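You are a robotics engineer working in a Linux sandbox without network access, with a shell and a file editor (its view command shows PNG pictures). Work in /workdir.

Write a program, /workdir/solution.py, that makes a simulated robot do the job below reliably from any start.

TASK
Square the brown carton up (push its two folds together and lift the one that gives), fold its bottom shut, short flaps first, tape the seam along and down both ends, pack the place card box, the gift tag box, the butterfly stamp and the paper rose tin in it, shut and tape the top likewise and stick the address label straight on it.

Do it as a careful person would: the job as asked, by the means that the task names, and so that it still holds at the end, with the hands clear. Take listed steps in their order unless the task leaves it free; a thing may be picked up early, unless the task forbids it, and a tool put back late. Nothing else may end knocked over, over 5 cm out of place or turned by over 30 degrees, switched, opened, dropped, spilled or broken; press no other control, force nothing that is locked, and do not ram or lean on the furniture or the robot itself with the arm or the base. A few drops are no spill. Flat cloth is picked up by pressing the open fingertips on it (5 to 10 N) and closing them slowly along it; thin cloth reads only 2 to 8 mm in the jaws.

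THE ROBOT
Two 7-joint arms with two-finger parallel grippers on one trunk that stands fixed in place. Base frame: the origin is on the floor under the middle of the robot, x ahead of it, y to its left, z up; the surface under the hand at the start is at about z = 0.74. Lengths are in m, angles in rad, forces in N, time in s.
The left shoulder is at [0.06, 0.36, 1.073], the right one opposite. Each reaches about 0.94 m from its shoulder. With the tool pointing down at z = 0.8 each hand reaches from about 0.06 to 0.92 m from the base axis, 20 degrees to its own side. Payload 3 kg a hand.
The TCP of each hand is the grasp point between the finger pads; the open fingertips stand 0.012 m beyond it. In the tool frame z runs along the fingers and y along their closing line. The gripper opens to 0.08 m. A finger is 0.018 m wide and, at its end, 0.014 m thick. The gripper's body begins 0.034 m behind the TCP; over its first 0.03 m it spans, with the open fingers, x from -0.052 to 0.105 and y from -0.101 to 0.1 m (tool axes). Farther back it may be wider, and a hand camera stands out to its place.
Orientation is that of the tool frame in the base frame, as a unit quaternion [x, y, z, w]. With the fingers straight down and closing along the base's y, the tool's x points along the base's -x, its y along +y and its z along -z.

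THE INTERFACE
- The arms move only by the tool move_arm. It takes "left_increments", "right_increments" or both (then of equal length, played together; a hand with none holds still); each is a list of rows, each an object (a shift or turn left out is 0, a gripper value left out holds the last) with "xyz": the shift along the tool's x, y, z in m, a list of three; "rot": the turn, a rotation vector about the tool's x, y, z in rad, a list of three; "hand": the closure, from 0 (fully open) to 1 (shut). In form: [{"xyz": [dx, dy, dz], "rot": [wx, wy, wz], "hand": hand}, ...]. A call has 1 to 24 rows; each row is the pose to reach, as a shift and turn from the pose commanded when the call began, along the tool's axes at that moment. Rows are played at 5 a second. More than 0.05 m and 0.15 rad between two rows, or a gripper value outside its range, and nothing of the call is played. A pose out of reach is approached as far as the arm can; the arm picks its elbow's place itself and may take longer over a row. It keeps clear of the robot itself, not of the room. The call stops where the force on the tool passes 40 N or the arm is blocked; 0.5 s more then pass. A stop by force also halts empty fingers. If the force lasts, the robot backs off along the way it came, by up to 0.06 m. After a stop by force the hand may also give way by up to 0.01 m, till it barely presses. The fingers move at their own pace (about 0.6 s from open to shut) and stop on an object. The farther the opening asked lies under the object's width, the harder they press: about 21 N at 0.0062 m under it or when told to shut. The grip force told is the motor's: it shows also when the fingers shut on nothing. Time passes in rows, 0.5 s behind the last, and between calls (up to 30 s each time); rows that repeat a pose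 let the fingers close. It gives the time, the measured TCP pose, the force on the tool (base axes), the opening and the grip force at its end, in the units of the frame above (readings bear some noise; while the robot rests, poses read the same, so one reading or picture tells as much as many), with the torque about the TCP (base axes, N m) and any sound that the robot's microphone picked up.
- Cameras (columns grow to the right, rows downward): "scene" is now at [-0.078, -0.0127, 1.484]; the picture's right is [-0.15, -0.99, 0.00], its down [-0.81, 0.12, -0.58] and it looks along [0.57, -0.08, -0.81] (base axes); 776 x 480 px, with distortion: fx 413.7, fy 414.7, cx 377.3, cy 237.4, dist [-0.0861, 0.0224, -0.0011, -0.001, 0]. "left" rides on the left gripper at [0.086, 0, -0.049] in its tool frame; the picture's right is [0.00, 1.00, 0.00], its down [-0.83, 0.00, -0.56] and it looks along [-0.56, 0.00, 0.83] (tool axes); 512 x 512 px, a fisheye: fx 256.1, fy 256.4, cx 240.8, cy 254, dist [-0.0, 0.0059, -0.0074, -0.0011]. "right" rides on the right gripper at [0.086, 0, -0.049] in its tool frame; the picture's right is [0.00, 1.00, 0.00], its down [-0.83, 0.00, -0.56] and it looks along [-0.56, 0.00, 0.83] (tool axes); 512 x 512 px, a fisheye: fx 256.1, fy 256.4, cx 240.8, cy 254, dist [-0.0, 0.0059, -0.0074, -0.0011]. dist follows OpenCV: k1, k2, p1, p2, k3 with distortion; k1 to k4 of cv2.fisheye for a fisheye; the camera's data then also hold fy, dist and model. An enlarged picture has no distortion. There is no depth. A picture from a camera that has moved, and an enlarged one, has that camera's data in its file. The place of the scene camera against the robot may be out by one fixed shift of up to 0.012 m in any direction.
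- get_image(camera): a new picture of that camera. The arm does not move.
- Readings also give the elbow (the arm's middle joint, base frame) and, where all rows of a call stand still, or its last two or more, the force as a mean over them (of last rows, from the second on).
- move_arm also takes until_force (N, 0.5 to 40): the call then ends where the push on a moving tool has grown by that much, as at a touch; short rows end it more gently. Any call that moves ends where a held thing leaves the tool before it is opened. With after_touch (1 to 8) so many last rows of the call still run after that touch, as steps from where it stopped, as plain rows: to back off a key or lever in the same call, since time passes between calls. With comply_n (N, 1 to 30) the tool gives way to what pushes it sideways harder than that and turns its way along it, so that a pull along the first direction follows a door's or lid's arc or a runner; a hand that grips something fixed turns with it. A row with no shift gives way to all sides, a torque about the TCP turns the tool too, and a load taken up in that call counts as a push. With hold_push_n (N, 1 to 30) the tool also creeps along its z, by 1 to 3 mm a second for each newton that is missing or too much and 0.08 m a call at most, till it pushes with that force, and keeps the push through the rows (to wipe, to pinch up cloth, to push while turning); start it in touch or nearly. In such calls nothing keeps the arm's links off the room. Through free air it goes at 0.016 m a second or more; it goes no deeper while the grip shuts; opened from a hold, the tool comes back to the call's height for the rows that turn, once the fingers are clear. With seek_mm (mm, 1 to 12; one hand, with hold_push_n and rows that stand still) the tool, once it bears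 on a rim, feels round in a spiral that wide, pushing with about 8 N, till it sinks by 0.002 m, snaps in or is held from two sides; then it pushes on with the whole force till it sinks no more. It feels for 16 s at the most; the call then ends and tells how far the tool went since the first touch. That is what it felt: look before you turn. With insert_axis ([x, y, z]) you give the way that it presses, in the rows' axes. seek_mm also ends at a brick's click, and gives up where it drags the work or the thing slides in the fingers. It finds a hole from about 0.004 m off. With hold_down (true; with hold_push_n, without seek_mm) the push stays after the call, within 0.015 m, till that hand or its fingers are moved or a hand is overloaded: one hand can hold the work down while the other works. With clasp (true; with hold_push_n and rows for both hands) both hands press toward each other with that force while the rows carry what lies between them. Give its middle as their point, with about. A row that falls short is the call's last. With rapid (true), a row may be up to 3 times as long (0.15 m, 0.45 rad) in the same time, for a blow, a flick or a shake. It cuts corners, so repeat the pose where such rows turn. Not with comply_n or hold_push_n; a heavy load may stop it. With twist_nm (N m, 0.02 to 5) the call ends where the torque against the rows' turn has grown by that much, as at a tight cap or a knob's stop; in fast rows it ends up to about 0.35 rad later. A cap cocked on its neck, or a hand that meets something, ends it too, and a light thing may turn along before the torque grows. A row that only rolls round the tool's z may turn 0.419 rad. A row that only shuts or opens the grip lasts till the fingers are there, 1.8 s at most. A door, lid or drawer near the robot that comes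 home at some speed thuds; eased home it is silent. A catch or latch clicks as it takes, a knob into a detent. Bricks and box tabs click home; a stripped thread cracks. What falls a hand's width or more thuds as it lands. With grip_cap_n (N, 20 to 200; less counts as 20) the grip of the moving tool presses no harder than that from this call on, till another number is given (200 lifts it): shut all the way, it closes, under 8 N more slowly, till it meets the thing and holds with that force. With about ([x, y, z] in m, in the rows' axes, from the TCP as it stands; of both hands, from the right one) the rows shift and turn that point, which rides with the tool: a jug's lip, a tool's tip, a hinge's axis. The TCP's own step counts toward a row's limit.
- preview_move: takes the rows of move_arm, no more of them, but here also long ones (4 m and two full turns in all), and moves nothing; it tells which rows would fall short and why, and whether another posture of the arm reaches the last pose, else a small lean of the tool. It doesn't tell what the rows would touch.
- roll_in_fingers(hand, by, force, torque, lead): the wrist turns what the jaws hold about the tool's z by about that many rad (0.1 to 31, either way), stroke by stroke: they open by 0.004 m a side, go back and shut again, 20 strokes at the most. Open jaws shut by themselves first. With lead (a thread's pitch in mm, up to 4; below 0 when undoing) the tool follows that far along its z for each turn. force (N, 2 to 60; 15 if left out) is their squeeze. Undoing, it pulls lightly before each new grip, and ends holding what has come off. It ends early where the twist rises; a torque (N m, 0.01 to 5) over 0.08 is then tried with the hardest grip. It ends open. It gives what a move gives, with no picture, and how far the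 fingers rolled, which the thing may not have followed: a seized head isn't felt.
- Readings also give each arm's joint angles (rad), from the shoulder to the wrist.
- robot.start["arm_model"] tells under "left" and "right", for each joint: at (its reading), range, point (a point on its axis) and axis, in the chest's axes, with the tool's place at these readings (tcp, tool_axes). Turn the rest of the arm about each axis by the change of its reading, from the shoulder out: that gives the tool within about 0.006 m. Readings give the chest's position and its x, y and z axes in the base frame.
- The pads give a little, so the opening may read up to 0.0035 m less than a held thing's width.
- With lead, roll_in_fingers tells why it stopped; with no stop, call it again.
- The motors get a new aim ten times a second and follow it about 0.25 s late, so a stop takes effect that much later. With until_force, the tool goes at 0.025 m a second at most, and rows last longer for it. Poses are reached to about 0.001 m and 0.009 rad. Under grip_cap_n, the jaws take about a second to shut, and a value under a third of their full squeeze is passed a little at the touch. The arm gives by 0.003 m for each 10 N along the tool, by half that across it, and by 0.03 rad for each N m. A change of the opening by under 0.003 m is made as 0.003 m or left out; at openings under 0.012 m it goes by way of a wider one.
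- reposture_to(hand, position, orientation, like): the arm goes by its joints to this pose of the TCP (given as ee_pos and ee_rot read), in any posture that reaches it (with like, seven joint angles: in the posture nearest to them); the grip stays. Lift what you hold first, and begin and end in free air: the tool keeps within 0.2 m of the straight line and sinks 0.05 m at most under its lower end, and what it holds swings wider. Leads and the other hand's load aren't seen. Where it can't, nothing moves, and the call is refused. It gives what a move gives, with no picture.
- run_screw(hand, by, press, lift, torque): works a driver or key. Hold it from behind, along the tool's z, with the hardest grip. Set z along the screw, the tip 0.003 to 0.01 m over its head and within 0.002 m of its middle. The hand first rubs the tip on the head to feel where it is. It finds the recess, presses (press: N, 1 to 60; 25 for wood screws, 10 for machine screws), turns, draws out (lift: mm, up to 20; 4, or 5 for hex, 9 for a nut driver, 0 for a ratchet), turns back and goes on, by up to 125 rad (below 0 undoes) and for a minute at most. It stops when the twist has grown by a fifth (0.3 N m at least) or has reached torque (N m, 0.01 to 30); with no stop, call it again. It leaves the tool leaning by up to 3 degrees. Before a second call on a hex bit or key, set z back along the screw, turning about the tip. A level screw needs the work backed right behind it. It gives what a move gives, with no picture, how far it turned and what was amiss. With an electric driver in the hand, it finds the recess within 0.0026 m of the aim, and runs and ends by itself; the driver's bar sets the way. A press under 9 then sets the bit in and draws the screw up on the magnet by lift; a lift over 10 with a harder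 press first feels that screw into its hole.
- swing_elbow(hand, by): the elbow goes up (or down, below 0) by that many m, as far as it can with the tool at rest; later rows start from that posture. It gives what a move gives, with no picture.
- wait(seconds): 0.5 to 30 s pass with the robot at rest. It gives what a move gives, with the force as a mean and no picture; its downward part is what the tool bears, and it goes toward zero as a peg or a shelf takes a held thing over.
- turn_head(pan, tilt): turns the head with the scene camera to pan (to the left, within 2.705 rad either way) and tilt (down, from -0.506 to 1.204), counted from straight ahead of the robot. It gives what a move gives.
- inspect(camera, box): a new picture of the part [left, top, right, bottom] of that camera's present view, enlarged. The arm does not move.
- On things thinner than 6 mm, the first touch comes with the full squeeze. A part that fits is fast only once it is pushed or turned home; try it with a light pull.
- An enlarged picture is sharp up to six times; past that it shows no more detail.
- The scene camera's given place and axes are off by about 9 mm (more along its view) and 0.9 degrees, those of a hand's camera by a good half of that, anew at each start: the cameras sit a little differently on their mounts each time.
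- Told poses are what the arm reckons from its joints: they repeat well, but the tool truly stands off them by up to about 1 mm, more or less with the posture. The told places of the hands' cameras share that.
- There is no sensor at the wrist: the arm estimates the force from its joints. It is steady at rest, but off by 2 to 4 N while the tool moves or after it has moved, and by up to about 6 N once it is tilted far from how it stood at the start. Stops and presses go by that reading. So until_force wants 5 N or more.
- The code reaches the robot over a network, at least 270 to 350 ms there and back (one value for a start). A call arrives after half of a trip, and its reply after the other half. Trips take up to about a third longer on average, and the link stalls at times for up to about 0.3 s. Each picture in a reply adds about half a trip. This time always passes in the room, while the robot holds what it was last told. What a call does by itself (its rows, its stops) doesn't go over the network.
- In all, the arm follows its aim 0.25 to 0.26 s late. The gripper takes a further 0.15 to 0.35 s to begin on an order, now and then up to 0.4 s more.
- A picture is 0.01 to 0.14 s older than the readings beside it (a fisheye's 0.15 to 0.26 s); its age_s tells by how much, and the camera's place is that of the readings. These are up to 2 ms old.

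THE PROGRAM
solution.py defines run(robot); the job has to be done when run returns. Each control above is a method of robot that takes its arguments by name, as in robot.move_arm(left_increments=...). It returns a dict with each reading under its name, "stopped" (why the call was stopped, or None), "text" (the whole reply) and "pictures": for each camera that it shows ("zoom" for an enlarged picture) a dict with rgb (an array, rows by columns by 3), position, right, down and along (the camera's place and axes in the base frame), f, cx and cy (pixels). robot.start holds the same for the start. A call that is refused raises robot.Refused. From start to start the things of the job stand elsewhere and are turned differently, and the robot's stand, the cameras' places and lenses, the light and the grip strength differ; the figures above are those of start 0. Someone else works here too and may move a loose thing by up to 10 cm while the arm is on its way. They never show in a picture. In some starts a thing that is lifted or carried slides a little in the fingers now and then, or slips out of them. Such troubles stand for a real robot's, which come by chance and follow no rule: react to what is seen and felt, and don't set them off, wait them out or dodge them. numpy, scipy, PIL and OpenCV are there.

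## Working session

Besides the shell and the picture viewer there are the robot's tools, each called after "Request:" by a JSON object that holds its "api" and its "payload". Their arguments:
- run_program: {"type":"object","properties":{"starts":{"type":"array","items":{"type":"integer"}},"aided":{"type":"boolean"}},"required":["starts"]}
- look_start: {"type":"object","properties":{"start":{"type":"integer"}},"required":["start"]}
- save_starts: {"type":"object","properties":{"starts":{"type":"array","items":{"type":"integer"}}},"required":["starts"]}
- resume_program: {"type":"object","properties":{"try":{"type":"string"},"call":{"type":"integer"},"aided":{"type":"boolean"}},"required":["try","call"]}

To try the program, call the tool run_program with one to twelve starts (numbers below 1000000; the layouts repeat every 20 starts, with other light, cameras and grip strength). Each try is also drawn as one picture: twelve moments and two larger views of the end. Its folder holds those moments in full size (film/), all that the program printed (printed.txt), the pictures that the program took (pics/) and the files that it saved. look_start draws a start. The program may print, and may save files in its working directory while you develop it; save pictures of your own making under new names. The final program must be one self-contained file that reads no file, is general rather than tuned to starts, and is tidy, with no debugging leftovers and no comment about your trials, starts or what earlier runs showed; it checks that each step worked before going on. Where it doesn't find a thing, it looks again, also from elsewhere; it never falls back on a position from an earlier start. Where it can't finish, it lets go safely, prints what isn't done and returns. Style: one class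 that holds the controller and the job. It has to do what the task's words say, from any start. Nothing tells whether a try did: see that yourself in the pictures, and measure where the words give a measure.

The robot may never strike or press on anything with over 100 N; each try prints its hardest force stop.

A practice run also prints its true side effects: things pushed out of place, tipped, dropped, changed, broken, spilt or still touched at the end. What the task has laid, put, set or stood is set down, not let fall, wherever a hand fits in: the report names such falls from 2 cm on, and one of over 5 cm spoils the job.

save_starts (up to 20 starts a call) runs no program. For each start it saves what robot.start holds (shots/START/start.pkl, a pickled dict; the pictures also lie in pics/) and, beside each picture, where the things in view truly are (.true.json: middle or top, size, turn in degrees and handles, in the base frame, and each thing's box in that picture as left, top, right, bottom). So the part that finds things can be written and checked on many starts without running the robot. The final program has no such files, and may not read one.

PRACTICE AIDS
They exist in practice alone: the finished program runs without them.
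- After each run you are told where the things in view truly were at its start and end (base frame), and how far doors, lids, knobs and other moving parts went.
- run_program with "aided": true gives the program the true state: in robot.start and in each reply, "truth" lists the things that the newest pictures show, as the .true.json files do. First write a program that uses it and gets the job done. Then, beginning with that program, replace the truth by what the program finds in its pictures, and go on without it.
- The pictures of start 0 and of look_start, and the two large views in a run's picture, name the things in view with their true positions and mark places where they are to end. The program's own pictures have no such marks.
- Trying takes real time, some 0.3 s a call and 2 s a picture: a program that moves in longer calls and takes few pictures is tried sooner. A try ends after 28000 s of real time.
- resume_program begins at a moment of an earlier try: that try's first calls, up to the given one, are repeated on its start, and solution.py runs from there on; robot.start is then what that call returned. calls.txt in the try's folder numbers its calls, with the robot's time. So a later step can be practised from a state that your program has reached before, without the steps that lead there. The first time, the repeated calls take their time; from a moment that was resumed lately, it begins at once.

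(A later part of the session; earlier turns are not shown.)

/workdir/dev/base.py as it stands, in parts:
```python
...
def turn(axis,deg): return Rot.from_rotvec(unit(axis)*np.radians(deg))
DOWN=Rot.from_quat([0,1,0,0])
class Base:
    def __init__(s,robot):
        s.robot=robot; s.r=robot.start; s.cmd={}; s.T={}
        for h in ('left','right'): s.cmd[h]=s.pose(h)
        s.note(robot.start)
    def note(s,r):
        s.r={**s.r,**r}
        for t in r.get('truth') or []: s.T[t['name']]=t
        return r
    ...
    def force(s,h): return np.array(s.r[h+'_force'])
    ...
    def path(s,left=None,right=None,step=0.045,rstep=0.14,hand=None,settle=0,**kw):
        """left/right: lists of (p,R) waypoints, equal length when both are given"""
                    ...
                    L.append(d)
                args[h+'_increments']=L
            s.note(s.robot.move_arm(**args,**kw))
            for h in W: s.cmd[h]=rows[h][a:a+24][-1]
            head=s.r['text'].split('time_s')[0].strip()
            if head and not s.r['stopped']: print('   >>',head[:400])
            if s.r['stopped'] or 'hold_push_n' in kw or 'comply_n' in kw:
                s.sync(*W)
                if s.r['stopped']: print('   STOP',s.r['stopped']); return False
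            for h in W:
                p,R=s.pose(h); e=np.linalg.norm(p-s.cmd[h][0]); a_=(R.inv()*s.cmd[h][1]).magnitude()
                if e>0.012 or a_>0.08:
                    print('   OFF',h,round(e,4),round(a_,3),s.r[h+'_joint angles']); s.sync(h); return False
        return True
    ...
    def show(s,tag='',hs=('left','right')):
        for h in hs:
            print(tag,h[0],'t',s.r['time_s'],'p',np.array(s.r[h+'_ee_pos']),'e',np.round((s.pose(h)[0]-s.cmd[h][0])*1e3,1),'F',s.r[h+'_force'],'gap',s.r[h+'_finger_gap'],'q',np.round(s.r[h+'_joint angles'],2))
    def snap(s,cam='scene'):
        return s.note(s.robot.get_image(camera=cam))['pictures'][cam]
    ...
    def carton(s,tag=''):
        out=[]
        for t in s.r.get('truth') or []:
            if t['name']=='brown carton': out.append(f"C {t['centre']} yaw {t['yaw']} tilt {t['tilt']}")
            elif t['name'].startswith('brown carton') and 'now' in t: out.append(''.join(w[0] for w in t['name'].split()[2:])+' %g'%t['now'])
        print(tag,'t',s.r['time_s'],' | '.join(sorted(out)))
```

```bash
cd /workdir; cat $(ls -d runs/* | tail -1)/printed.txt | cut -c1-260
```

```text
start L [2.8 0.6 1.3] R [-3.3  1.6 -0.1] t 72.3 C [0.431, 0.053, 0.866] yaw -90.0 tilt 90 | bbf 0.1 | bw 89.7 | fbf 0.1 | lbf -0 | ltf -0 | lw 90.3 | rbf -0 | rtf -0 | rw 90.3
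5 L [1.5 4.  0.4] R [-3.  -2.  -0.3] t 74.0 C [0.431, 0.053, 0.866] yaw -90.0 tilt 90 | bbf 0.1 | bw 89.9 | fbf 0.1 | lbf 10.2 | ltf -0 | lw 90.1 | rbf 9.2 | rtf -0 | rw 90.1
15 L [1.4 5.6 2.9] R [-3.  -3.5  1.1] t 75.2 C [0.431, 0.053, 0.866] yaw -90.0 tilt 90 | bbf 0.1 | bw 89.9 | fbf 0.1 | lbf 14.8 | ltf -0 | lw 90.1 | rbf 14.8 | rtf -0 | rw 90.1
30 L [2.8 9.7 5.6] R [-2.7 -6.3  3.6] t 76.5 C [0.431, 0.053, 0.866] yaw -90.0 tilt 90 | bbf 0.1 | bw 90 | fbf 0.1 | lbf 24.3 | ltf -0 | lw 90 | rbf 24 | rtf -0 | rw 90
45 L [1.9 9.9 4.5] R [-1.6 -6.5  2.3] t 77.7 C [0.431, 0.053, 0.866] yaw -90.0 tilt 90 | bbf 0.1 | bw 89.9 | fbf 0.1 | lbf 39.5 | ltf -0 | lw 90.1 | rbf 39 | rtf -0 | rw 90.1
60 L [1.8 8.1 6.1] R [-1.7 -6.3  3.7] t 78.9 C [0.431, 0.053, 0.866] yaw -90.0 tilt 90 | bbf 0.1 | bw 89.9 | fbf 0.1 | lbf 54.4 | ltf -0 | lw 90.1 | rbf 53.9 | rtf -0 | rw 90.1
75 L [2.3 6.2 7.1] R [-1.9 -5.5  5. ] t 80.1 C [0.431, 0.053, 0.866] yaw -90.0 tilt 90 | bbf 0.1 | bw 89.9 | fbf 0.1 | lbf 69.9 | ltf -0 | lw 90.1 | rbf 69.3 | rtf -0 | rw 90.1
90 L [2.3 0.6 7.7] R [-2.1  0.3  5.1] t 81.3 C [0.431, 0.053, 0.866] yaw -90.0 tilt 90 | bbf 0.1 | bw 89.9 | fbf 0.1 | lbf 83.7 | ltf -0 | lw 90.1 | rbf 84 | rtf -0 | rw 90.1
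105 L [ 2.8  5.3 10.4] R [-0.9 -2.7  7.2] t 82.5 C [0.432, 0.053, 0.866] yaw -90.0 tilt 90 | bbf 0 | bw 89.8 | fbf 0.1 | lbf 97.3 | ltf -0 | lw 90.2 | rbf 98 | rtf -0 | rw 90.2
90 L [3.6 0.3 3.4] R [-2.5  1.7  2.8] t 84.2 C [0.431, 0.053, 0.866] yaw -90.0 tilt 90 | bbf 0 | bw 89.9 | fbf 0.1 | lbf 84.9 | ltf -0 | lw 90.1 | rbf 85.7 | rtf -0 | rw 90.1
70 L [1.8 0.7 1.8] R [-2.4  1.6  0. ] t 85.7 C [0.431, 0.053, 0.866] yaw -90.0 tilt 90 | bbf 0 | bw 90 | fbf 0.1 | lbf 67.7 | ltf -0 | lw 90 | rbf 67.2 | rtf -0 | rw 90
50 L [ 3.5 -1.2 -0.4] R [-1.9  1.4 -1.3] t 87.1 C [0.431, 0.054, 0.866] yaw -90.0 tilt 90 | bbf 0 | bw 90.3 | fbf 0.1 | lbf 50.5 | ltf -0 | lw 89.7 | rbf 50.8 | rtf -0 | rw 89.7
30 L [ 2.1 -2.4 -2. ] R [-1.9  0.2 -0.2] t 88.5 C [0.431, 0.054, 0.866] yaw -90.0 tilt 90 | bbf 0 | bw 90.3 | fbf 0.1 | lbf 50.5 | ltf -0 | lw 89.7 | rbf 50.8 | rtf -0 | rw 89.7
off L [ 1.5 -0.2 -0.1] R [-2.7  1.2  0.7] t 89.7 C [0.431, 0.054, 0.866] yaw -90.0 tilt 90 | bbf 0 | bw 90.3 | fbf 0.1 | lbf 50.5 | ltf -0 | lw 89.7 | rbf 50.8 | rtf -0 | rw 89.7
wait L [ 1.4 -0.1  0.1] R [-3.1  1.1  1.1] t 101.1 C [0.431, 0.054, 0.866] yaw -90.0 tilt 90 | bbf 0 | bw 90.3 | fbf 0.1 | lbf 50.5 | ltf -0 | lw 89.7 | rbf 50.8 | rtf -0 | rw 89.7
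{'name': 'brown carton left bottom flap', 'centre': [0.509, 0.135, 0.938], 'handles': [[0.532, 0.112, 0.956]], 'moves': 'turns', 'axis': [1.0, -0.01, 0.0], 'pivot': [0.509, 0.165, 0.913], 'now': 50.5, 'shut_open': [90.0, 0.0]}
{'name': 'brown carton right bottom flap', 'centre': [0.508, -0.029, 0.937], 'handles': [[0.484, -0.006, 0.956]], 'moves': 'turns', 'axis': [-1.0, 0.01, 0.0], 'pivot': [0.508, -0.059, 0.913], 'now': 50.8, 'shut_open': [90.0, 0.0]}
{'name': 'brown carton front bottom flap', 'centre': [0.431, 0.054, 0.955], 'handles': [[0.432, 0.089, 0.985]], 'moves': 'turns', 'axis': [0.0, 1.0, 0.0], 'pivot': [0.431, 0.054, 0.917], 'now': 0.1, 'shut_open': [90.0, 0.0]}
{'name': 'brown carton back bottom flap', 'centre': [0.585, 0.052, 0.955], 'handles': [[0.585, 0.017, 0.985]], 'moves': 'turns', 'axis': [0.0, -1.0, 0.0], 'pivot': [0.585, 0.052, 0.917], 'now': 0.0, 'shut_open': [90.0, 0.0]}
{'name': 'brown carton right top flap', 'centre': [0.508, -0.059, 0.782], 'handles': [[0.508, -0.059, 0.752]], 'moves': 'turns', 'axis': [1.0, -0.01, 0.0], 'pivot': [0.508, -0.059, 0.82], 'now': -0.0, 'shut_open': [90.0, 0.0]}
{'name': 'brown carton left top flap', 'centre': [0.509, 0.165, 0.782], 'handles': [[0.509, 0.165, 0.752]], 'moves': 'turns', 'axis': [-1.0, 0.01, 0.0], 'pivot': [0.509, 0.165, 0.82], 'now': -0.0, 'shut_open': [90.0, 0.0]}
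```

```bash
cd /workdir; tail -3 runs/027_start7/calls.txt | cut -c1-150; cat > dev/e12.py <<'EOF'
E=np.array([0.0088,0,0.0123]); F=np.array([0,0,0.0123]); EB=np.array([-0.0088,0,0.0123])
def run(robot):
    s=Base(robot)
    def rep(tag): print(tag,'L',s.force('left'),'R',s.force('right'),end=''); s.carton()
    u=Y; v=X; C=np.array([0.508,0.053,0.917])
    def H(side,dv,dz,t):
        R=turn(u,side*t)*DOWN
        e=EB if side<0 else E
        e=F
        return (C+side*v*(0.076+dv)+Z*dz-R.apply(e),R)
    def both(dv,dz,t): return dict(left=[H(1,dv,dz,t)],right=[H(-1,dv,dz,t)])
    s.path(left=[(np.array([0.6,0.25,1.1]),DOWN)],right=[(np.array([0.45,-0.2,1.1]),DOWN)],hand=0.6)
    s.path(**both(0.04,0.13,30)); s.snap(); s.show()
    s.path(**both(0.016,0.055,30)); rep('start')
    for a,t in ((5,30),(15,30),(30,30),(45,30),(60,30),(75,30),(85,30),(92,30)):
        A=np.radians(a); r=0.055-0.015*a/90; d=0.003+0.0088*abs(np.cos(A+np.radians(t)))
        s.path(**both(-r*np.sin(A)+d*np.cos(A),r*np.cos(A)+d*np.sin(A),t),step=0.005); rep(a)
    s.snap(); s.show()
    s.path(**both(-0.03,0.07,30),step=0.01); rep('up')
    s.path(**both(0.04,0.15,30)); s.snap(); rep('off')
EOF
cat dev/base.py dev/e12.py > solution.py; cat > tools/out.sh <<'EOF'
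#!/bin/bash
cat $(ls -d /workdir/runs/* | tail -1)/printed.txt | cut -c1-${1:-260}
EOF
chmod +x tools/out.sh
```

```text
54 89.7 s move_arm
55 90.0 s get_image
56 101.1 s wait
```

Request:
{"api": "resume_program", "payload": {"try": "027_start7", "call": 55, "aided": true}}

```text
start 7: the program ran to its end; ended at 116 s after 16 calls; force stops 7, the hardest at 54 N; side effects: none; picture: runs/028_start7/film.png
truly, at the start (base frame, m): brown carton middle [0.51, 0.07, 0.742], turned -90.0 degrees; place card box middle [0.523, 0.368, 0.762], turned 101.0 degrees; brown carton inside top [0.465, 0.07, 0.818], turned -90.0 degrees; gift tag box middle [0.502, 0.46, 0.76], turned 101.0 degrees; butterfly stamp middle [0.653, 0.393, 0.759], turned 106.0 degrees; paper rose tin middle [0.635, 0.486, 0.762], turned 101.0 degrees; address label middle [0.544, -0.435, 0.815], turned -90.0 degrees; carton leaflet middle [0.83, -0.02, 0.873], turned -90.0 degrees; brown carton back top flap middle [0.599, -0.08, 0.751], turned to 0.0 degrees (shut 90.0, open 0.0); brown carton back wall middle [0.51, -0.08, 0.751], turned to 178.0 degrees (shut 90.0, open 0.0); red parcel tape gun middle [0.53, -0.29, 0.769], turned 0.0 degrees; order board middle [0.575, 0.426, 0.743], turned 101.0 degrees; brown carton front top flap middle [0.599, 0.07, 0.742], turned to 0.0 degrees (shut 90.0, open 0.0); brown carton back bottom flap middle [0.421, -0.08, 0.751], turned to 0.0 degrees (shut 90.0, open 0.0); brown carton left top flap middle [0.595, 0.105, 0.748], turned to 0.0 degrees (shut 90.0, open 0.0); brown carton left bottom flap middle [0.425, 0.105, 0.748], turned to 0.0 degrees (shut 90.0, open 0.0)
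truly, at the end (base frame, m): brown carton middle [0.432, 0.052, 0.866], turned -88.0 degrees; place card box middle [0.523, 0.368, 0.762], turned 101.0 degrees; brown carton inside top [0.509, 0.054, 0.911], turned -88.0 degrees; gift tag box middle [0.502, 0.46, 0.76], turned 101.0 degrees; butterfly stamp middle [0.653, 0.393, 0.759], turned 106.0 degrees; paper rose tin middle [0.635, 0.486, 0.762], turned 101.0 degrees; address label middle [0.544, -0.435, 0.815], turned -90.0 degrees; brown carton back bottom flap middle [0.585, 0.055, 0.955], turned to 1.3 degrees (shut 90.0, open 0.0); brown carton front bottom flap middle [0.433, 0.052, 0.955], turned to 1.3 degrees (shut 90.0, open 0.0); brown carton right bottom flap middle [0.511, -0.029, 0.937], turned to 50.8 degrees (shut 90.0, open 0.0); brown carton left bottom flap middle [0.507, 0.136, 0.938], turned to 50.5 degrees (shut 90.0, open 0.0); brown carton back wall middle [0.586, 0.055, 0.866], turned to 90.1 degrees (shut 90.0, open 0.0); brown carton right wall middle [0.512, -0.058, 0.866], turned to 89.9 degrees (shut 90.0, open 0.0); brown carton left wall middle [0.506, 0.165, 0.866], turned to 89.9 degrees (shut 90.0, open 0.0); brown carton back top flap middle [0.585, 0.055, 0.778], turned to 0.9 degrees (shut 90.0, open 0.0); brown carton front top flap middle [0.433, 0.052, 0.778], turned to 0.8 degrees (shut 90.0, open 0.0)
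truly, parts that move: brown carton back top flap turns from 90 (shut) to 0 (open) degrees: 0 at the start, 0 to 0.9 on the way, 0.9 at the end; brown carton back wall turns from 90 (shut) to 0 (open) degrees: 178 at the start, 89.7 to 178 on the way, 90.1 at the end; brown carton front top flap turns from 90 (shut) to 0 (open) degrees: 0 at the start, 0 to 1.2 on the way, 0.8 at the end; brown carton back bottom flap turns from 90 (shut) to 0 (open) degrees: 0 at the start, 0 to 4.2 on the way, 1.3 at the end; brown carton left top flap turns from 90 (shut) to 0 (open) degrees: 0 at the start, 0 to 0 on the way, -0 at the end; brown carton left bottom flap turns from 90 (shut) to 0 (open) degrees: 0 at the start, 0 to 97.4 on the way, 50.5 at the end; brown carton right bottom flap turns from 90 (shut) to 0 (open) degrees: -0 at the start, -0 to 98 on the way, 50.8 at the end; brown carton left wall turns from 90 (shut) to 0 (open) degrees: 90.3 at the start, 89.7 to 90.3 on the way, 89.9 at the end
nd): the force on the tool passed its limit at 45 N (the readings are from after the stop); the commanded pose is now the measured one
45 L [ 3.6 -0.7  0.9] R [-1.7  0.4  0.4] t 103.9 C [0.431, 0.052, 0.866] yaw -89.0 tilt 90 | bbf 4.1 | btf 0.5 | bw 90.1 | fbf 4.1 | ftf 1.1 | lbf 50.5 | lw 89.9 | rbf 50.8 | rw 89.9
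   STOP stopped in row 5 (left hand): the force on the tool passed its limit at 50 N (the readings are from after the stop); the commanded pose is now the measured one
60 L [ 5.1 -1.1 -0.2] R [-2.5  0.8 -0.2] t 105.6 C [0.431, 0.052, 0.866] yaw -89.0 tilt 90 | bbf 4.1 | btf 0.6 | bw 90.1 | fbf 4.1 | ftf 1.2 | lbf 50.5 | lw 89.9 | rbf 50.8 | rw 89.9
   STOP stopped in row 5 (left hand): the force on the tool passed its limit at 48 N (the readings are from after the stop); the commanded pose is now the measured one
75 L [ 5.9 -2.6 -0.5] R [-4.2  0.3 -0.1] t 107.4 C [0.431, 0.052, 0.866] yaw -89.0 tilt 90 | bbf 4.1 | btf 0.8 | bw 90.1 | fbf 4.1 | ftf 1 | lbf 50.5 | lw 89.9 | rbf 50.8 | rw 89.9
   STOP stopped in row 5 (left hand): the force on the tool passed its limit at 48 N (the readings are from after the stop); the commanded pose is now the measured one
85 L [ 6.6 -1.2 -1. ] R [-4.   0.   0.1] t 109.2 C [0.432, 0.052, 0.866] yaw -89.0 tilt 90 | bbf 4.1 | btf 0.8 | bw 90.1 | fbf 4 | ftf 1 | lbf 50.5 | lw 89.9 | rbf 50.8 | rw 89.9
   STOP stopped in row 5 (left hand): the force on the tool passed its limit at 44 N (the readings are from after the stop); the commanded pose is now the measured one
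92 L [ 6.1  1.  -1.2] R [-3.4  0.3 -0.2] t 110.9 C [0.432, 0.052, 0.866] yaw -88.0 tilt 90 | bbf 4.1 | btf 0.8 | bw 90.1 | fbf 4 | ftf 0.8 | lbf 50.5 | lw 89.9 | rbf 50.8 | rw 89.9
 l t 110.9 p [0.5973 0.0668 0.9619] e [0. 0. 0.] F [6.1, 1.0, -1.2] gap 0.0318 q [-0.31  0.82  1.    1.53 -0.39  1.5   0.78]
 r t 110.9 p [0.418  0.0659 0.9503] e [0. 0. 0.] F [-3.4, 0.3, -0.2] gap 0.0318 q [ 1.11  0.12 -0.2   2.34 -0.8   0.5   1.55]
   STOP stopped in row 5 (left hand): the force on the tool passed its limit at 54 N (the readings are from after the stop); the commanded pose is now the measured one
up L [ 6.5 -2.5 -0.9] R [-4.9  1.1  0.3] t 113.0 C [0.432, 0.051, 0.866] yaw -88.0 tilt 90 | bbf 4.1 | btf 0.9 | bw 90.1 | fbf 4.1 | ftf 0.8 | lbf 50.5 | lw 89.9 | rbf 50.8 | rw 89.9
off L [ 2.3 -0.7 -0.6] R [-0.1  0.5 -0.9] t 115.2 C [0.432, 0.052, 0.866] yaw -88.0 tilt 90 | bbf 1.3 | btf 0.9 | bw 90.1 | fbf 1.3 | ftf 0.8 | lbf 50.5 | lw 89.9 | rbf 50.8 | rw 89.9
```

```bash
cd /workdir; tools/out.sh
```

```text
 l t 96.0 p [0.6307 0.053  1.0578] e [ 0.6 -0.   0.1] F [1.2, -0.6, -1.9] gap 0.0318 q [-0.09  0.93  1.    1.   -0.4   1.93  0.74]
 r t 96.0 p [0.3867 0.0531 1.0582] e [0.8 0.1 0.5] F [0.7, -0.5, -1.9] gap 0.0318 q [ 1.2  -0.15 -0.21  2.36 -0.7   0.76  1.47]
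start L [ 1.  -0.3 -1.1] R [ 1.4  0.2 -0.3] t 97.9 C [0.431, 0.054, 0.866] yaw -90.0 tilt 90 | bbf 0 | btf 0.5 | bw 90.3 | fbf 0.1 | ftf 0.7 | lbf 50.5 | lw 89.7 | rbf 50.8 | rw 89.7
5 L [ 3.  -0.9 -2.3] R [-1.2 -0.6 -0.6] t 99.3 C [0.432, 0.053, 0.866] yaw -90.0 tilt 90 | bbf 3.8 | btf 0.5 | bw 90.3 | fbf 3.8 | ftf 0.7 | lbf 50.5 | lw 89.7 | rbf 50.8 | rw 89.7
15 L [27.  -1.1  0.2] R [-26.3  -1.1   1.5] t 100.8 C [0.431, 0.053, 0.866] yaw -90.0 tilt 90 | bbf 4.2 | btf 0.6 | bw 90.1 | fbf 4.2 | ftf 0.8 | lbf 50.5 | lw 89.9 | rbf 50.8 | rw 89.9
   STOP stopped in row 3 (left hand): the force on the tool passed its limit at 51 N (the readings are from after the stop); the commanded pose is now the measured one
30 L [ 2.2 -1.3 -1.8] R [-1.2  0.1  0. ] t 102.1 C [0.431, 0.052, 0.866] yaw -90.0 tilt 90 | bbf 4.1 | btf 0.5 | bw 90.1 | fbf 4 | ftf 0.8 | lbf 50.5 | lw 89.9 | rbf 50.8 | rw 89.9
   STOP stopped in row 5 (left hand): the force on the tool passed its limit at 45 N (the readings are from after the stop); the commanded pose is now the measured one
45 L [ 3.6 -0.7  0.9] R [-1.7  0.4  0.4] t 103.9 C [0.431, 0.052, 0.866] yaw -89.0 tilt 90 | bbf 4.1 | btf 0.5 | bw 90.1 | fbf 4.1 | ftf 1.1 | lbf 50.5 | lw 89.9 | rbf 50.8 | rw 89.9
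   STOP stopped in row 5 (left hand): the force on the tool passed its limit at 50 N (the readings are from after the stop); the commanded pose is now the measured one
60 L [ 5.1 -1.1 -0.2] R [-2.5  0.8 -0.2] t 105.6 C [0.431, 0.052, 0.866] yaw -89.0 tilt 90 | bbf 4.1 | btf 0.6 | bw 90.1 | fbf 4.1 | ftf 1.2 | lbf 50.5 | lw 89.9 | rbf 50.8 | rw 89.9
   STOP stopped in row 5 (left hand): the force on the tool passed its limit at 48 N (the readings are from after the stop); the commanded pose is now the measured one
75 L [ 5.9 -2.6 -0.5] R [-4.2  0.3 -0.1] t 107.4 C [0.431, 0.052, 0.866] yaw -89.0 tilt 90 | bbf 4.1 | btf 0.8 | bw 90.1 | fbf 4.1 | ftf 1 | lbf 50.5 | lw 89.9 | rbf 50.8 | rw 89.9
   STOP stopped in row 5 (left hand): the force on the tool passed its limit at 48 N (the readings are from after the stop); the commanded pose is now the measured one
85 L [ 6.6 -1.2 -1. ] R [-4.   0.   0.1] t 109.2 C [0.432, 0.052, 0.866] yaw -89.0 tilt 90 | bbf 4.1 | btf 0.8 | bw 90.1 | fbf 4 | ftf 1 | lbf 50.5 | lw 89.9 | rbf 50.8 | rw 89.9
   STOP stopped in row 5 (left hand): the force on the tool passed its limit at 44 N (the readings are from after the stop); the commanded pose is now the measured one
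92 L [ 6.1  1.  -1.2] R [-3.4  0.3 -0.2] t 110.9 C [0.432, 0.052, 0.866] yaw -88.0 tilt 90 | bbf 4.1 | btf 0.8 | bw 90.1 | fbf 4 | ftf 0.8 | lbf 50.5 | lw 89.9 | rbf 50.8 | rw 89.9
 l t 110.9 p [0.5973 0.0668 0.9619] e [0. 0. 0.] F [6.1, 1.0, -1.2] gap 0.0318 q [-0.31  0.82  1.    1.53 -0.39  1.5   0.78]
 r t 110.9 p [0.418  0.0659 0.9503] e [0. 0. 0.] F [-3.4, 0.3, -0.2] gap 0.0318 q [ 1.11  0.12 -0.2   2.34 -0.8   0.5   1.55]
   STOP stopped in row 5 (left hand): the force on the tool passed its limit at 54 N (the readings are from after the stop); the commanded pose is now the measured one
up L [ 6.5 -2.5 -0.9] R [-4.9  1.1  0.3] t 113.0 C [0.432, 0.051, 0.866] yaw -88.0 tilt 90 | bbf 4.1 | btf 0.9 | bw 90.1 | fbf 4.1 | ftf 0.8 | lbf 50.5 | lw 89.9 | rbf 50.8 | rw 89.9
off L [ 2.3 -0.7 -0.6] R [-0.1  0.5 -0.9] t 115.2 C [0.432, 0.052, 0.866] yaw -88.0 tilt 90 | bbf 1.3 | btf 0.9 | bw 90.1 | fbf 1.3 | ftf 0.8 | lbf 50.5 | lw 89.9 | rbf 50.8 | rw 89.9
```

```bash
cd /workdir
python3 - <<'EOF'
s=open('/workdir/dev/base.py').read()
s=s.replace("if s.r['stopped']: print('   STOP',s.r['stopped']); return False","if s.r['stopped']:\n                    print('   STOP',s.r['stopped'][:120])\n                    if 'until_force' not in kw: s.show(); s.carton(); s.snap(); raise Halt()\n                    return False")
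s=s.replace("class Base:","class Halt(Exception): pass\ndef run(robot):\n    try: main(robot)\n    except Halt: print('HALT')\nclass Base:")
open('/workdir/dev/base.py','w').write(s)
EOF
cat > dev/e13.py <<'EOF'
def main(robot):
    s=Base(robot)
    def rep(tag): print(tag,'L',s.force('left'),'R',s.force('right'),end=''); s.carton()
    u=Y; v=X; C=np.array([0.508,0.053,0.913])
    def H(side,a,r,t,d=0):
        A=np.radians(a); R=turn(v,-side*t)*DOWN
        n=side*u*np.cos(A)+Z*np.sin(A); w=-side*u*np.sin(A)+Z*np.cos(A)
        edges=[np.array([0,-side*y,0.0123]) for y in (0.04,0.054)]
        e=min(edges,key=lambda e:R.apply(e)@n); mid=np.mean(edges,0)
        return (C+side*u*0.11+w*r+n*(0.003+d+R.apply(mid-e)@n)-R.apply(mid),R)
    def both(*a): return dict(left=[H(1,*a)],right=[H(-1,*a)])
    s.path(**both(0,0.15,30,0.04),hand=0); s.snap(); s.show()
    s.path(**both(0,0.055,30,0.008)); rep('start')
    for a in (10,30,45,60,75,90,100,110,120,128,135,140):
        s.path(**both(a,0.055-0.017*min(a,120)/120,30),step=0.006); rep(a)
    s.snap(); s.show()
    for a in (120,100,85,70):
        s.path(**both(a,0.038,30),step=0.006); rep(a)
    s.path(**both(0,0.15,30,0.04)); s.snap(); rep('off')
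EOF
cat dev/base.py dev/e13.py > solution.py
```

```text
(no output)
```

Request:
{"api": "resume_program", "payload": {"try": "026_start7", "call": 37, "aided": true}}

```text
start 7: the program ran to its end; ended at 97 s after 22 calls; force stops 0; side effects: none; picture: runs/029_start7/film.png
truly, at the start (base frame, m): brown carton middle [0.51, 0.07, 0.742], turned -90.0 degrees; place card box middle [0.523, 0.368, 0.762], turned 101.0 degrees; brown carton inside top [0.465, 0.07, 0.818], turned -90.0 degrees; gift tag box middle [0.502, 0.46, 0.76], turned 101.0 degrees; butterfly stamp middle [0.653, 0.393, 0.759], turned 106.0 degrees; paper rose tin middle [0.635, 0.486, 0.762], turned 101.0 degrees; address label middle [0.544, -0.435, 0.815], turned -90.0 degrees; carton leaflet middle [0.83, -0.02, 0.873], turned -90.0 degrees; brown carton back top flap middle [0.599, -0.08, 0.751], turned to 0.0 degrees (shut 90.0, open 0.0); brown carton back wall middle [0.51, -0.08, 0.751], turned to 178.0 degrees (shut 90.0, open 0.0); red parcel tape gun middle [0.53, -0.29, 0.769], turned 0.0 degrees; order board middle [0.575, 0.426, 0.743], turned 101.0 degrees; brown carton front top flap middle [0.599, 0.07, 0.742], turned to 0.0 degrees (shut 90.0, open 0.0); brown carton back bottom flap middle [0.421, -0.08, 0.751], turned to 0.0 degrees (shut 90.0, open 0.0); brown carton left top flap middle [0.595, 0.105, 0.748], turned to 0.0 degrees (shut 90.0, open 0.0); brown carton left bottom flap middle [0.425, 0.105, 0.748], turned to 0.0 degrees (shut 90.0, open 0.0)
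truly, at the end (base frame, m): brown carton middle [0.431, 0.054, 0.866], turned -90.0 degrees; place card box middle [0.523, 0.368, 0.762], turned 101.0 degrees; brown carton inside top [0.508, 0.053, 0.911], turned -90.0 degrees; gift tag box middle [0.502, 0.46, 0.76], turned 101.0 degrees; butterfly stamp middle [0.653, 0.393, 0.759], turned 106.0 degrees; paper rose tin middle [0.635, 0.486, 0.762], turned 101.0 degrees; address label middle [0.544, -0.435, 0.815], turned -90.0 degrees; brown carton right bottom flap middle [0.508, -0.023, 0.925], turned to 72.0 degrees (shut 90.0, open 0.0); brown carton left bottom flap middle [0.508, 0.128, 0.925], turned to 72.3 degrees (shut 90.0, open 0.0); brown carton right wall middle [0.508, -0.059, 0.866], turned to 89.5 degrees (shut 90.0, open 0.0); brown carton left wall middle [0.509, 0.165, 0.866], turned to 89.5 degrees (shut 90.0, open 0.0); brown carton front bottom flap middle [0.431, 0.054, 0.955], turned to 0.1 degrees (shut 90.0, open 0.0); brown carton back bottom flap middle [0.585, 0.052, 0.955], turned to 0.1 degrees (shut 90.0, open 0.0); brown carton right top flap middle [0.507, -0.059, 0.782], turned to -0.0 degrees (shut 90.0, open 0.0); brown carton left top flap middle [0.509, 0.165, 0.782], turned to -0.0 degrees (shut 90.0, open 0.0); brown carton back wall middle [0.585, 0.052, 0.866], turned to 90.5 degrees (shut 90.0, open 0.0)
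truly, parts that move: brown carton back top flap turns from 90 (shut) to 0 (open) degrees: 0 at the start, 0 to 0 on the way, 0 at the end; brown carton back wall turns from 90 (shut) to 0 (open) degrees: 178 at the start, 89.7 to 178 on the way, 90.5 at the end; brown carton front top flap turns from 90 (shut) to 0 (open) degrees: 0 at the start, 0 to 0 on the way, 0 at the end; brown carton back bottom flap turns from 90 (shut) to 0 (open) degrees: 0 at the start, 0 to 0.1 on the way, 0.1 at the end; brown carton left top flap turns from 90 (shut) to 0 (open) degrees: 0 at the start, 0 to 0 on the way, -0 at the end; brown carton left bottom flap turns from 90 (shut) to 0 (open) degrees: 0 at the start, 0 to 132.6 on the way, 72.3 at the end; brown carton right bottom flap turns from 90 (shut) to 0 (open) degrees: -0 at the start, -0 to 131.6 on the way, 72 at the end; brown carton left wall turns from 90 (shut) to 0 (open) degrees: 90.3 at the start, 89.5 to 90.3 on the way, 89.5 at the end
, 0.053, 0.866] yaw -90.0 tilt 90 | bbf 0.1 | bw 90 | fbf 0.1 | lbf 69.1 | ltf -0 | lw 90 | rbf 71 | rtf -0 | rw 90
90 L [ 2.4 -2.3  6.2] R [-0.9  2.7  5.2] t 82.7 C [0.431, 0.053, 0.866] yaw -90.0 tilt 90 | bbf 0.1 | bw 90 | fbf 0.1 | lbf 84.7 | ltf -0 | lw 90 | rbf 85 | rtf -0 | rw 90
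100 L [ 2.2 -3.6  5.1] R [-1.2  4.6  4.5] t 83.9 C [0.432, 0.053, 0.866] yaw -90.0 tilt 90 | bbf 0.1 | bw 90 | fbf 0.1 | lbf 94.5 | ltf -0 | lw 90 | rbf 94.1 | rtf -0 | rw 90
110 L [ 1.  -4.2  5.1] R [-0.7  3.8  4.7] t 85.1 C [0.431, 0.053, 0.866] yaw -90.0 tilt 90 | bbf 0.1 | bw 90 | fbf 0.1 | lbf 103.3 | ltf -0 | lw 90 | rbf 102.3 | rtf -0 | rw 90
120 L [ 1.1 -4.3  4.5] R [-0.5  5.6  3.8] t 86.3 C [0.431, 0.053, 0.866] yaw -90.0 tilt 90 | bbf 0.1 | bw 90 | fbf 0.1 | lbf 113.2 | ltf -0 | lw 90 | rbf 113.2 | rtf -0 | rw 90
128 L [ 0.6 -1.2  6. ] R [-0.3  3.6  4.4] t 87.4 C [0.432, 0.053, 0.866] yaw -90.0 tilt 90 | bbf 0.1 | bw 90 | fbf 0.1 | lbf 120.6 | ltf -0 | lw 90 | rbf 120 | rtf -0 | rw 90
135 L [ 1.8 -2.   5.9] R [-0.6  2.1  5.4] t 88.4 C [0.431, 0.053, 0.866] yaw -90.0 tilt 90 | bbf 0.1 | bw 90 | fbf 0.1 | lbf 127.2 | ltf -0 | lw 90 | rbf 126.9 | rtf -0 | rw 90
140 L [ 0.9 -3.8  4.8] R [-0.5  2.2  5.1] t 89.4 C [0.432, 0.053, 0.866] yaw -90.0 tilt 90 | bbf 0.1 | bw 90 | fbf 0.1 | lbf 132.6 | ltf -0 | lw 90 | rbf 131.6 | rtf -0 | rw 90
 l t 89.4 p [0.5086 0.1767 0.8791] e [ 0.6 -1.1  1.7] F [0.9, -3.8, 4.8] gap 0.0801 q [-1.11  0.66  1.27  2.54 -0.28  0.35  0.33]
 r t 89.4 p [ 0.5081 -0.0704  0.8792] e [0.1 1.4 1.8] F [-0.5, 2.2, 5.1] gap 0.0801 q [ 1.44  0.41 -0.95  2.32  1.36  0.79 -0.55]
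120 L [ 1.6 -3.1  0.2] R [-0.8  2.1  1.7] t 91.3 C [0.431, 0.053, 0.866] yaw -90.0 tilt 90 | bbf 0.1 | bw 90.3 | fbf 0.1 | lbf 114.7 | ltf -0 | lw 89.7 | rbf 115 | rtf -0 | rw 89.7
100 L [ 1.1 -1.7 -0.2] R [-0.4  1.8  1.5] t 92.7 C [0.431, 0.054, 0.866] yaw -90.0 tilt 90 | bbf 0.1 | bw 90.3 | fbf 0.1 | lbf 96.5 | ltf -0 | lw 89.7 | rbf 96.5 | rtf -0 | rw 89.7
85 L [ 0.8 -1.1 -1. ] R [-0.5  1.   0. ] t 93.9 C [0.431, 0.054, 0.866] yaw -90.0 tilt 90 | bbf 0.1 | bw 90.5 | fbf 0.1 | lbf 83 | ltf -0 | lw 89.5 | rbf 83.4 | rtf -0 | rw 89.5
70 L [-0.9 -0.9 -0.9] R [0.  1.6 0.8] t 95.1 C [0.431, 0.054, 0.866] yaw -90.0 tilt 90 | bbf 0.1 | bw 90.5 | fbf 0.1 | lbf 72.3 | ltf -0 | lw 89.5 | rbf 72 | rtf -0 | rw 89.5
off L [ 2.4 -2.3 -3.3] R [-1.2  1.   1.1] t 96.8 C [0.431, 0.054, 0.866] yaw -90.0 tilt 90 | bbf 0.1 | bw 90.5 | fbf 0.1 | lbf 72.3 | ltf -0 | lw 89.5 | rbf 72 | rtf -0 | rw 89.5
```

```bash
cd /workdir; tools/out.sh
```

```text
 l t 72.2 p [0.5086 0.2583 1.0502] e [ 0.6 -0.6  0. ] F [3.1, -1.1, 0.5] gap 0.0801 q [-1.78  0.76  1.92  2.46 -0.26  0.88  0.36]
 r t 72.2 p [ 0.508  -0.1537  1.0505] e [ 0.  -0.8  0.3] F [-0.8, 0.5, 1.1] gap 0.0801 q [ 1.28 -0.34 -0.94  2.44  0.32  0.75  0.12]
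start L [ 1.1  0.4 -0.9] R [-2.3  2.3  0.8] t 74.2 C [0.431, 0.053, 0.866] yaw -90.0 tilt 90 | bbf 0.1 | bw 89.7 | fbf 0.1 | lbf -0 | ltf -0 | lw 90.3 | rbf -0 | rtf -0 | rw 90.3
10 L [ 1.1  4.2 -1.2] R [-1.5 -1.7  0.2] t 75.8 C [0.432, 0.053, 0.867] yaw -91.0 tilt 90 | bbf 0.1 | bw 89.9 | fbf 0.1 | lbf 9.8 | ltf -0 | lw 90.1 | rbf 9.7 | rtf -0 | rw 90.1
30 L [3.1 4.1 3.5] R [-1.3 -2.1  2.9] t 77.5 C [0.432, 0.053, 0.866] yaw -90.0 tilt 90 | bbf 0.1 | bw 90 | fbf 0.1 | lbf 27.8 | ltf -0 | lw 90 | rbf 28.8 | rtf -0 | rw 90
45 L [2.2 3.1 5.9] R [-0.3 -2.   3.4] t 78.8 C [0.432, 0.053, 0.866] yaw -90.0 tilt 90 | bbf 0.1 | bw 90 | fbf 0.1 | lbf 42.6 | ltf -0 | lw 90 | rbf 43.5 | rtf -0 | rw 90
60 L [2.  0.4 6.4] R [-0.8  1.5  6.5] t 80.3 C [0.432, 0.053, 0.866] yaw -90.0 tilt 90 | bbf 0.1 | bw 90 | fbf 0.1 | lbf 57 | ltf -0 | lw 90 | rbf 58.1 | rtf -0 | rw 90
75 L [ 3.  -1.5  7.7] R [-1.7  1.4  6.3] t 81.5 C [0.431, 0.053, 0.866] yaw -90.0 tilt 90 | bbf 0.1 | bw 90 | fbf 0.1 | lbf 69.1 | ltf -0 | lw 90 | rbf 71 | rtf -0 | rw 90
90 L [ 2.4 -2.3  6.2] R [-0.9  2.7  5.2] t 82.7 C [0.431, 0.053, 0.866] yaw -90.0 tilt 90 | bbf 0.1 | bw 90 | fbf 0.1 | lbf 84.7 | ltf -0 | lw 90 | rbf 85 | rtf -0 | rw 90
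100 L [ 2.2 -3.6  5.1] R [-1.2  4.6  4.5] t 83.9 C [0.432, 0.053, 0.866] yaw -90.0 tilt 90 | bbf 0.1 | bw 90 | fbf 0.1 | lbf 94.5 | ltf -0 | lw 90 | rbf 94.1 | rtf -0 | rw 90
110 L [ 1.  -4.2  5.1] R [-0.7  3.8  4.7] t 85.1 C [0.431, 0.053, 0.866] yaw -90.0 tilt 90 | bbf 0.1 | bw 90 | fbf 0.1 | lbf 103.3 | ltf -0 | lw 90 | rbf 102.3 | rtf -0 | rw 90
120 L [ 1.1 -4.3  4.5] R [-0.5  5.6  3.8] t 86.3 C [0.431, 0.053, 0.866] yaw -90.0 tilt 90 | bbf 0.1 | bw 90 | fbf 0.1 | lbf 113.2 | ltf -0 | lw 90 | rbf 113.2 | rtf -0 | rw 90
128 L [ 0.6 -1.2  6. ] R [-0.3  3.6  4.4] t 87.4 C [0.432, 0.053, 0.866] yaw -90.0 tilt 90 | bbf 0.1 | bw 90 | fbf 0.1 | lbf 120.6 | ltf -0 | lw 90 | rbf 120 | rtf -0 | rw 90
135 L [ 1.8 -2.   5.9] R [-0.6  2.1  5.4] t 88.4 C [0.431, 0.053, 0.866] yaw -90.0 tilt 90 | bbf 0.1 | bw 90 | fbf 0.1 | lbf 127.2 | ltf -0 | lw 90 | rbf 126.9 | rtf -0 | rw 90
140 L [ 0.9 -3.8  4.8] R [-0.5  2.2  5.1] t 89.4 C [0.432, 0.053, 0.866] yaw -90.0 tilt 90 | bbf 0.1 | bw 90 | fbf 0.1 | lbf 132.6 | ltf -0 | lw 90 | rbf 131.6 | rtf -0 | rw 90
 l t 89.4 p [0.5086 0.1767 0.8791] e [ 0.6 -1.1  1.7] F [0.9, -3.8, 4.8] gap 0.0801 q [-1.11  0.66  1.27  2.54 -0.28  0.35  0.33]
 r t 89.4 p [ 0.5081 -0.0704  0.8792] e [0.1 1.4 1.8] F [-0.5, 2.2, 5.1] gap 0.0801 q [ 1.44  0.41 -0.95  2.32  1.36  0.79 -0.55]
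120 L [ 1.6 -3.1  0.2] R [-0.8  2.1  1.7] t 91.3 C [0.431, 0.053, 0.866] yaw -90.0 tilt 90 | bbf 0.1 | bw 90.3 | fbf 0.1 | lbf 114.7 | ltf -0 | lw 89.7 | rbf 115 | rtf -0 | rw 89.7
100 L [ 1.1 -1.7 -0.2] R [-0.4  1.8  1.5] t 92.7 C [0.431, 0.054, 0.866] yaw -90.0 tilt 90 | bbf 0.1 | bw 90.3 | fbf 0.1 | lbf 96.5 | ltf -0 | lw 89.7 | rbf 96.5 | rtf -0 | rw 89.7
85 L [ 0.8 -1.1 -1. ] R [-0.5  1.   0. ] t 93.9 C [0.431, 0.054, 0.866] yaw -90.0 tilt 90 | bbf 0.1 | bw 90.5 | fbf 0.1 | lbf 83 | ltf -0 | lw 89.5 | rbf 83.4 | rtf -0 | rw 89.5
70 L [-0.9 -0.9 -0.9] R [0.  1.6 0.8] t 95.1 C [0.431, 0.054, 0.866] yaw -90.0 tilt 90 | bbf 0.1 | bw 90.5 | fbf 0.1 | lbf 72.3 | ltf -0 | lw 89.5 | rbf 72 | rtf -0 | rw 89.5
off L [ 2.4 -2.3 -3.3] R [-1.2  1.   1.1] t 96.8 C [0.431, 0.054, 0.866] yaw -90.0 tilt 90 | bbf 0.1 | bw 90.5 | fbf 0.1 | lbf 72.3 | ltf -0 | lw 89.5 | rbf 72 | rtf -0 | rw 89.5
```

```bash
cd /workdir; tail -9 runs/029_start7/calls.txt | cut -c1-150; cat > dev/e14.py <<'EOF'
E=np.array([0.0088,0,0.0123]); F=np.array([0,0,0.0123]); EB=np.array([-0.0088,0,0.0123])
def main(robot):
    s=Base(robot)
    def rep(tag): print(tag,'L',s.force('left'),'R',s.force('right'),end=''); s.carton()
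    u=Y; v=X; C=np.array([0.508,0.053,0.913])
    def Hl(side,dv,dz,t):
        R=turn(u,side*t)*DOWN
        return (C+side*v*(0.076+dv)+Z*(dz+0.004)-R.apply(F),R)
    def bl(dv,dz,t): return dict(left=[Hl(1,dv,dz,t)],right=[Hl(-1,dv,dz,t)])
    s.path(left=[(np.array([0.6,0.25,1.1]),DOWN)],right=[(np.array([0.45,-0.2,1.1]),DOWN)],hand=0.6)
    s.path(**bl(0.04,0.13,30)); s.snap()
    s.path(**bl(0.016,0.055,30)); rep('start')
    for a in (5,10,14,18,22):
        A=np.radians(a); r=0.055-0.015*a/90; d=0.003+0.0088*abs(np.cos(A+np.radians(30)))
        s.path(**bl(-r*np.sin(A)+d*np.cos(A),r*np.cos(A)+d*np.sin(A),30),step=0.005); rep(a)
        if abs(s.force('left')[0])>20: break
    s.path(**bl(0.016,0.055,30)); rep('back')
    s.path(**bl(0.04,0.13,30))
    s.path(left=[(np.array([0.6,0.25,1.1]),DOWN)],right=[(np.array([0.45,-0.2,1.1]),DOWN)],hand=0)
    def H(side,a,r,t,d=0):
        A=np.radians(a); R=turn(v,-side*t)*DOWN
        n=side*u*np.cos(A)+Z*np.sin(A); w=-side*u*np.sin(A)+Z*np.cos(A)
        edges=[np.array([0,-side*y,0.0123]) for y in (0.04,0.054)]
        e=min(edges,key=lambda e:R.apply(e)@n); mid=np.mean(edges,0)
        return (C+side*u*0.11+w*r+n*(0.003+d+R.apply(mid-e)@n)-R.apply(mid),R)
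    def both(*a): return dict(left=[H(1,*a)],right=[H(-1,*a)])
    s.path(**both(0,0.15,30,0.04),hand=0); s.path(**both(65,0.04,30))
    for a in (90,110,125,140,145,150,155,160,165,170):
        s.path(**both(a,0.038,min(30,165-a)),step=0.006); rep(a)
        if abs(s.force('left')[1])>20: break
    s.snap(); s.show()
    for a in (140,120,100,85,70):
        s.path(**both(a,0.038,min(30,165-a)),step=0.006); rep(a)
    s.path(**both(0,0.15,30,0.04)); s.snap(); rep('off')
EOF
cat dev/base.py dev/e14.py > solution.py
```

```text
51 88.4 s move_arm
52 89.4 s move_arm
53 89.7 s get_image
54 91.3 s move_arm
55 92.7 s move_arm
56 93.9 s move_arm
57 95.1 s move_arm
58 96.8 s move_arm
59 97.1 s get_image
```

Request:
{"api": "resume_program", "payload": {"try": "029_start7", "call": 59, "aided": true}}

```text
start 7: the program ran to its end; ended at 138 s after 31 calls; force stops 0; side effects: none; picture: runs/030_start7/film.png
truly, at the start (base frame, m): brown carton middle [0.51, 0.07, 0.742], turned -90.0 degrees; place card box middle [0.523, 0.368, 0.762], turned 101.0 degrees; brown carton inside top [0.465, 0.07, 0.818], turned -90.0 degrees; gift tag box middle [0.502, 0.46, 0.76], turned 101.0 degrees; butterfly stamp middle [0.653, 0.393, 0.759], turned 106.0 degrees; paper rose tin middle [0.635, 0.486, 0.762], turned 101.0 degrees; address label middle [0.544, -0.435, 0.815], turned -90.0 degrees; carton leaflet middle [0.83, -0.02, 0.873], turned -90.0 degrees; brown carton back top flap middle [0.599, -0.08, 0.751], turned to 0.0 degrees (shut 90.0, open 0.0); brown carton back wall middle [0.51, -0.08, 0.751], turned to 178.0 degrees (shut 90.0, open 0.0); red parcel tape gun middle [0.53, -0.29, 0.769], turned 0.0 degrees; order board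 middle [0.575, 0.426, 0.743], turned 101.0 degrees; brown carton front top flap middle [0.599, 0.07, 0.742], turned to 0.0 degrees (shut 90.0, open 0.0); brown carton back bottom flap middle [0.421, -0.08, 0.751], turned to 0.0 degrees (shut 90.0, open 0.0); brown carton left top flap middle [0.595, 0.105, 0.748], turned to 0.0 degrees (shut 90.0, open 0.0); brown carton left bottom flap middle [0.425, 0.105, 0.748], turned to 0.0 degrees (shut 90.0, open 0.0)
truly, at the end (base frame, m): brown carton middle [0.432, 0.053, 0.866], turned -90.0 degrees; place card box middle [0.523, 0.368, 0.762], turned 101.0 degrees; brown carton inside top [0.508, 0.053, 0.911], turned -90.0 degrees; gift tag box middle [0.502, 0.46, 0.76], turned 101.0 degrees; butterfly stamp middle [0.653, 0.393, 0.759], turned 106.0 degrees; paper rose tin middle [0.635, 0.486, 0.762], turned 101.0 degrees; address label middle [0.544, -0.435, 0.815], turned -90.0 degrees; brown carton right bottom flap middle [0.51, -0.022, 0.912], turned to 92.3 degrees (shut 90.0, open 0.0); brown carton left bottom flap middle [0.507, 0.126, 0.91], turned to 95.5 degrees (shut 90.0, open 0.0); brown carton right wall middle [0.509, -0.06, 0.866], turned to 88.9 degrees (shut 90.0, open 0.0); brown carton left wall middle [0.508, 0.164, 0.866], turned to 88.9 degrees (shut 90.0, open 0.0); brown carton back bottom flap middle [0.585, 0.051, 0.955], turned to 1.0 degrees (shut 90.0, open 0.0); brown carton front bottom flap middle [0.432, 0.053, 0.955], turned to 1.1 degrees (shut 90.0, open 0.0); brown carton right top flap middle [0.509, -0.06, 0.782], turned to -0.0 degrees (shut 90.0, open 0.0); brown carton back wall middle [0.585, 0.051, 0.866], turned to 91.1 degrees (shut 90.0, open 0.0); brown carton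 left top flap middle [0.508, 0.164, 0.782], turned to -0.0 degrees (shut 90.0, open 0.0)
truly, parts that move: brown carton back top flap turns from 90 (shut) to 0 (open) degrees: 0 at the start, 0 to 0.7 on the way, 0.6 at the end; brown carton back wall turns from 90 (shut) to 0 (open) degrees: 178 at the start, 89.7 to 178 on the way, 91.1 at the end; brown carton front top flap turns from 90 (shut) to 0 (open) degrees: 0 at the start, 0 to 0.9 on the way, 0.8 at the end; brown carton back bottom flap turns from 90 (shut) to 0 (open) degrees: 0 at the start, 0 to 9.1 on the way, 1 at the end; brown carton left top flap turns from 90 (shut) to 0 (open) degrees: 0 at the start, 0 to 0 on the way, -0 at the end; brown carton left bottom flap turns from 90 (shut) to 0 (open) degrees: 0 at the start, 0 to 166.4 on the way, 95.5 at the end; brown carton right bottom flap turns from 90 (shut) to 0 (open) degrees: -0 at the start, -0 to 159.9 on the way, 92.3 at the end; brown carton left wall turns from 90 (shut) to 0 (open) degrees: 90.3 at the start, 88.6 to 90.3 on the way, 88.9 at the end
 | lbf 134.4 | ltf -0 | lw 89.6 | rbf 132.9 | rtf -0 | rw 89.6
145 L [ 1.  -3.4  2.5] R [0.5 6.  3.6] t 123.4 C [0.432, 0.053, 0.866] yaw -90.0 tilt 90 | bbf 1.1 | bw 90.7 | fbf 1.1 | lbf 141.2 | ltf -0 | lw 89.3 | rbf 137.6 | rtf -0 | rw 89.3
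150 L [-0.7 -3.   2.7] R [-0.5  5.3  3.2] t 124.4 C [0.432, 0.053, 0.866] yaw -90.0 tilt 90 | bbf 1.1 | bw 90.8 | fbf 1.1 | lbf 146.5 | ltf -0 | lw 89.2 | rbf 143 | rtf -0 | rw 89.2
155 L [ 0.2 -4.3 -0.3] R [-0.9  4.1  1.9] t 125.4 C [0.432, 0.053, 0.866] yaw -90.0 tilt 90 | bbf 1.1 | bw 90.9 | fbf 1.1 | lbf 151.3 | ltf -0 | lw 89.1 | rbf 145.9 | rtf -0 | rw 89.1
160 L [ 1.  -5.6 -2. ] R [-0.4  5.2  3.1] t 126.4 C [0.431, 0.052, 0.866] yaw -90.0 tilt 90 | bbf 1.1 | bw 90.9 | fbf 1.1 | lbf 156.8 | ltf -0 | lw 89.1 | rbf 150.9 | rtf -0 | rw 89.1
165 L [ 2.2 -5.1 -1.4] R [-0.1  6.4  1.5] t 127.5 C [0.432, 0.052, 0.867] yaw -90.0 tilt 90 | bbf 1.1 | bw 90.6 | fbf 1.1 | lbf 162.3 | ltf -0 | lw 89.3 | rbf 156.2 | rtf -0 | rw 89.4
170 L [-0.7 -6.1 -2.2] R [-0.3  5.7  1.6] t 128.5 C [0.432, 0.052, 0.867] yaw -90.0 tilt 90 | bbf 1 | bw 90.7 | fbf 1.1 | lbf 166.4 | ltf -0 | lw 89.3 | rbf 159.8 | rtf -0 | rw 89.3
 l t 128.5 p [0.5085 0.1918 0.8936] e [ 0.5 -0.7 -0. ] F [-0.7, -6.1, -2.2] gap 0.0801 q [-0.65  0.22  1.    2.43 -0.44  0.67  0.7 ]
 r t 128.5 p [ 0.5082 -0.0851  0.8942] e [0.2 1.4 0.6] F [-0.3, 5.7, 1.6] gap 0.0801 q [ 1.76  0.62 -1.2   2.23  0.69  0.85  0.1 ]
140 L [1.5 0.  2.6] R [-0.8  4.3  2.2] t 130.6 C [0.432, 0.052, 0.866] yaw -90.0 tilt 90 | bbf 1 | bw 90.8 | fbf 1.1 | lbf 137.9 | ltf -0 | lw 89.2 | rbf 133.8 | rtf -0 | rw 89.2
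120 L [ 2.1  1.3 -0.4] R [-0.8  1.8  2.7] t 131.9 C [0.432, 0.053, 0.866] yaw -90.0 tilt 90 | bbf 1 | bw 91.1 | fbf 1.1 | lbf 118.4 | ltf -0 | lw 88.9 | rbf 115.6 | rtf -0 | rw 88.9
100 L [ 2.3  1.2 -2.6] R [-0.4  0.8  1.9] t 133.3 C [0.432, 0.053, 0.866] yaw -90.0 tilt 90 | bbf 1 | bw 91.1 | fbf 1.1 | lbf 98.6 | ltf -0 | lw 88.9 | rbf 98.1 | rtf -0 | rw 88.9
85 L [ 1.8 -0.3 -2.3] R [0.2 1.1 1. ] t 134.6 C [0.432, 0.053, 0.866] yaw -90.0 tilt 90 | bbf 1 | bw 91.1 | fbf 1.1 | lbf 95.5 | ltf -0 | lw 88.9 | rbf 92.3 | rtf -0 | rw 88.9
70 L [ 2.8 -1.6 -2. ] R [-0.3  1.5  1.4] t 135.8 C [0.432, 0.053, 0.866] yaw -90.0 tilt 90 | bbf 1 | bw 91.1 | fbf 1.1 | lbf 95.5 | ltf -0 | lw 88.9 | rbf 92.3 | rtf -0 | rw 88.9
off L [ 1.3 -0.9 -1.3] R [-0.7  1.9  0.1] t 137.4 C [0.432, 0.053, 0.866] yaw -90.0 tilt 90 | bbf 1 | bw 91.1 | fbf 1.1 | lbf 95.5 | ltf -0 | lw 88.9 | rbf 92.3 | rtf -0 | rw 88.9
```

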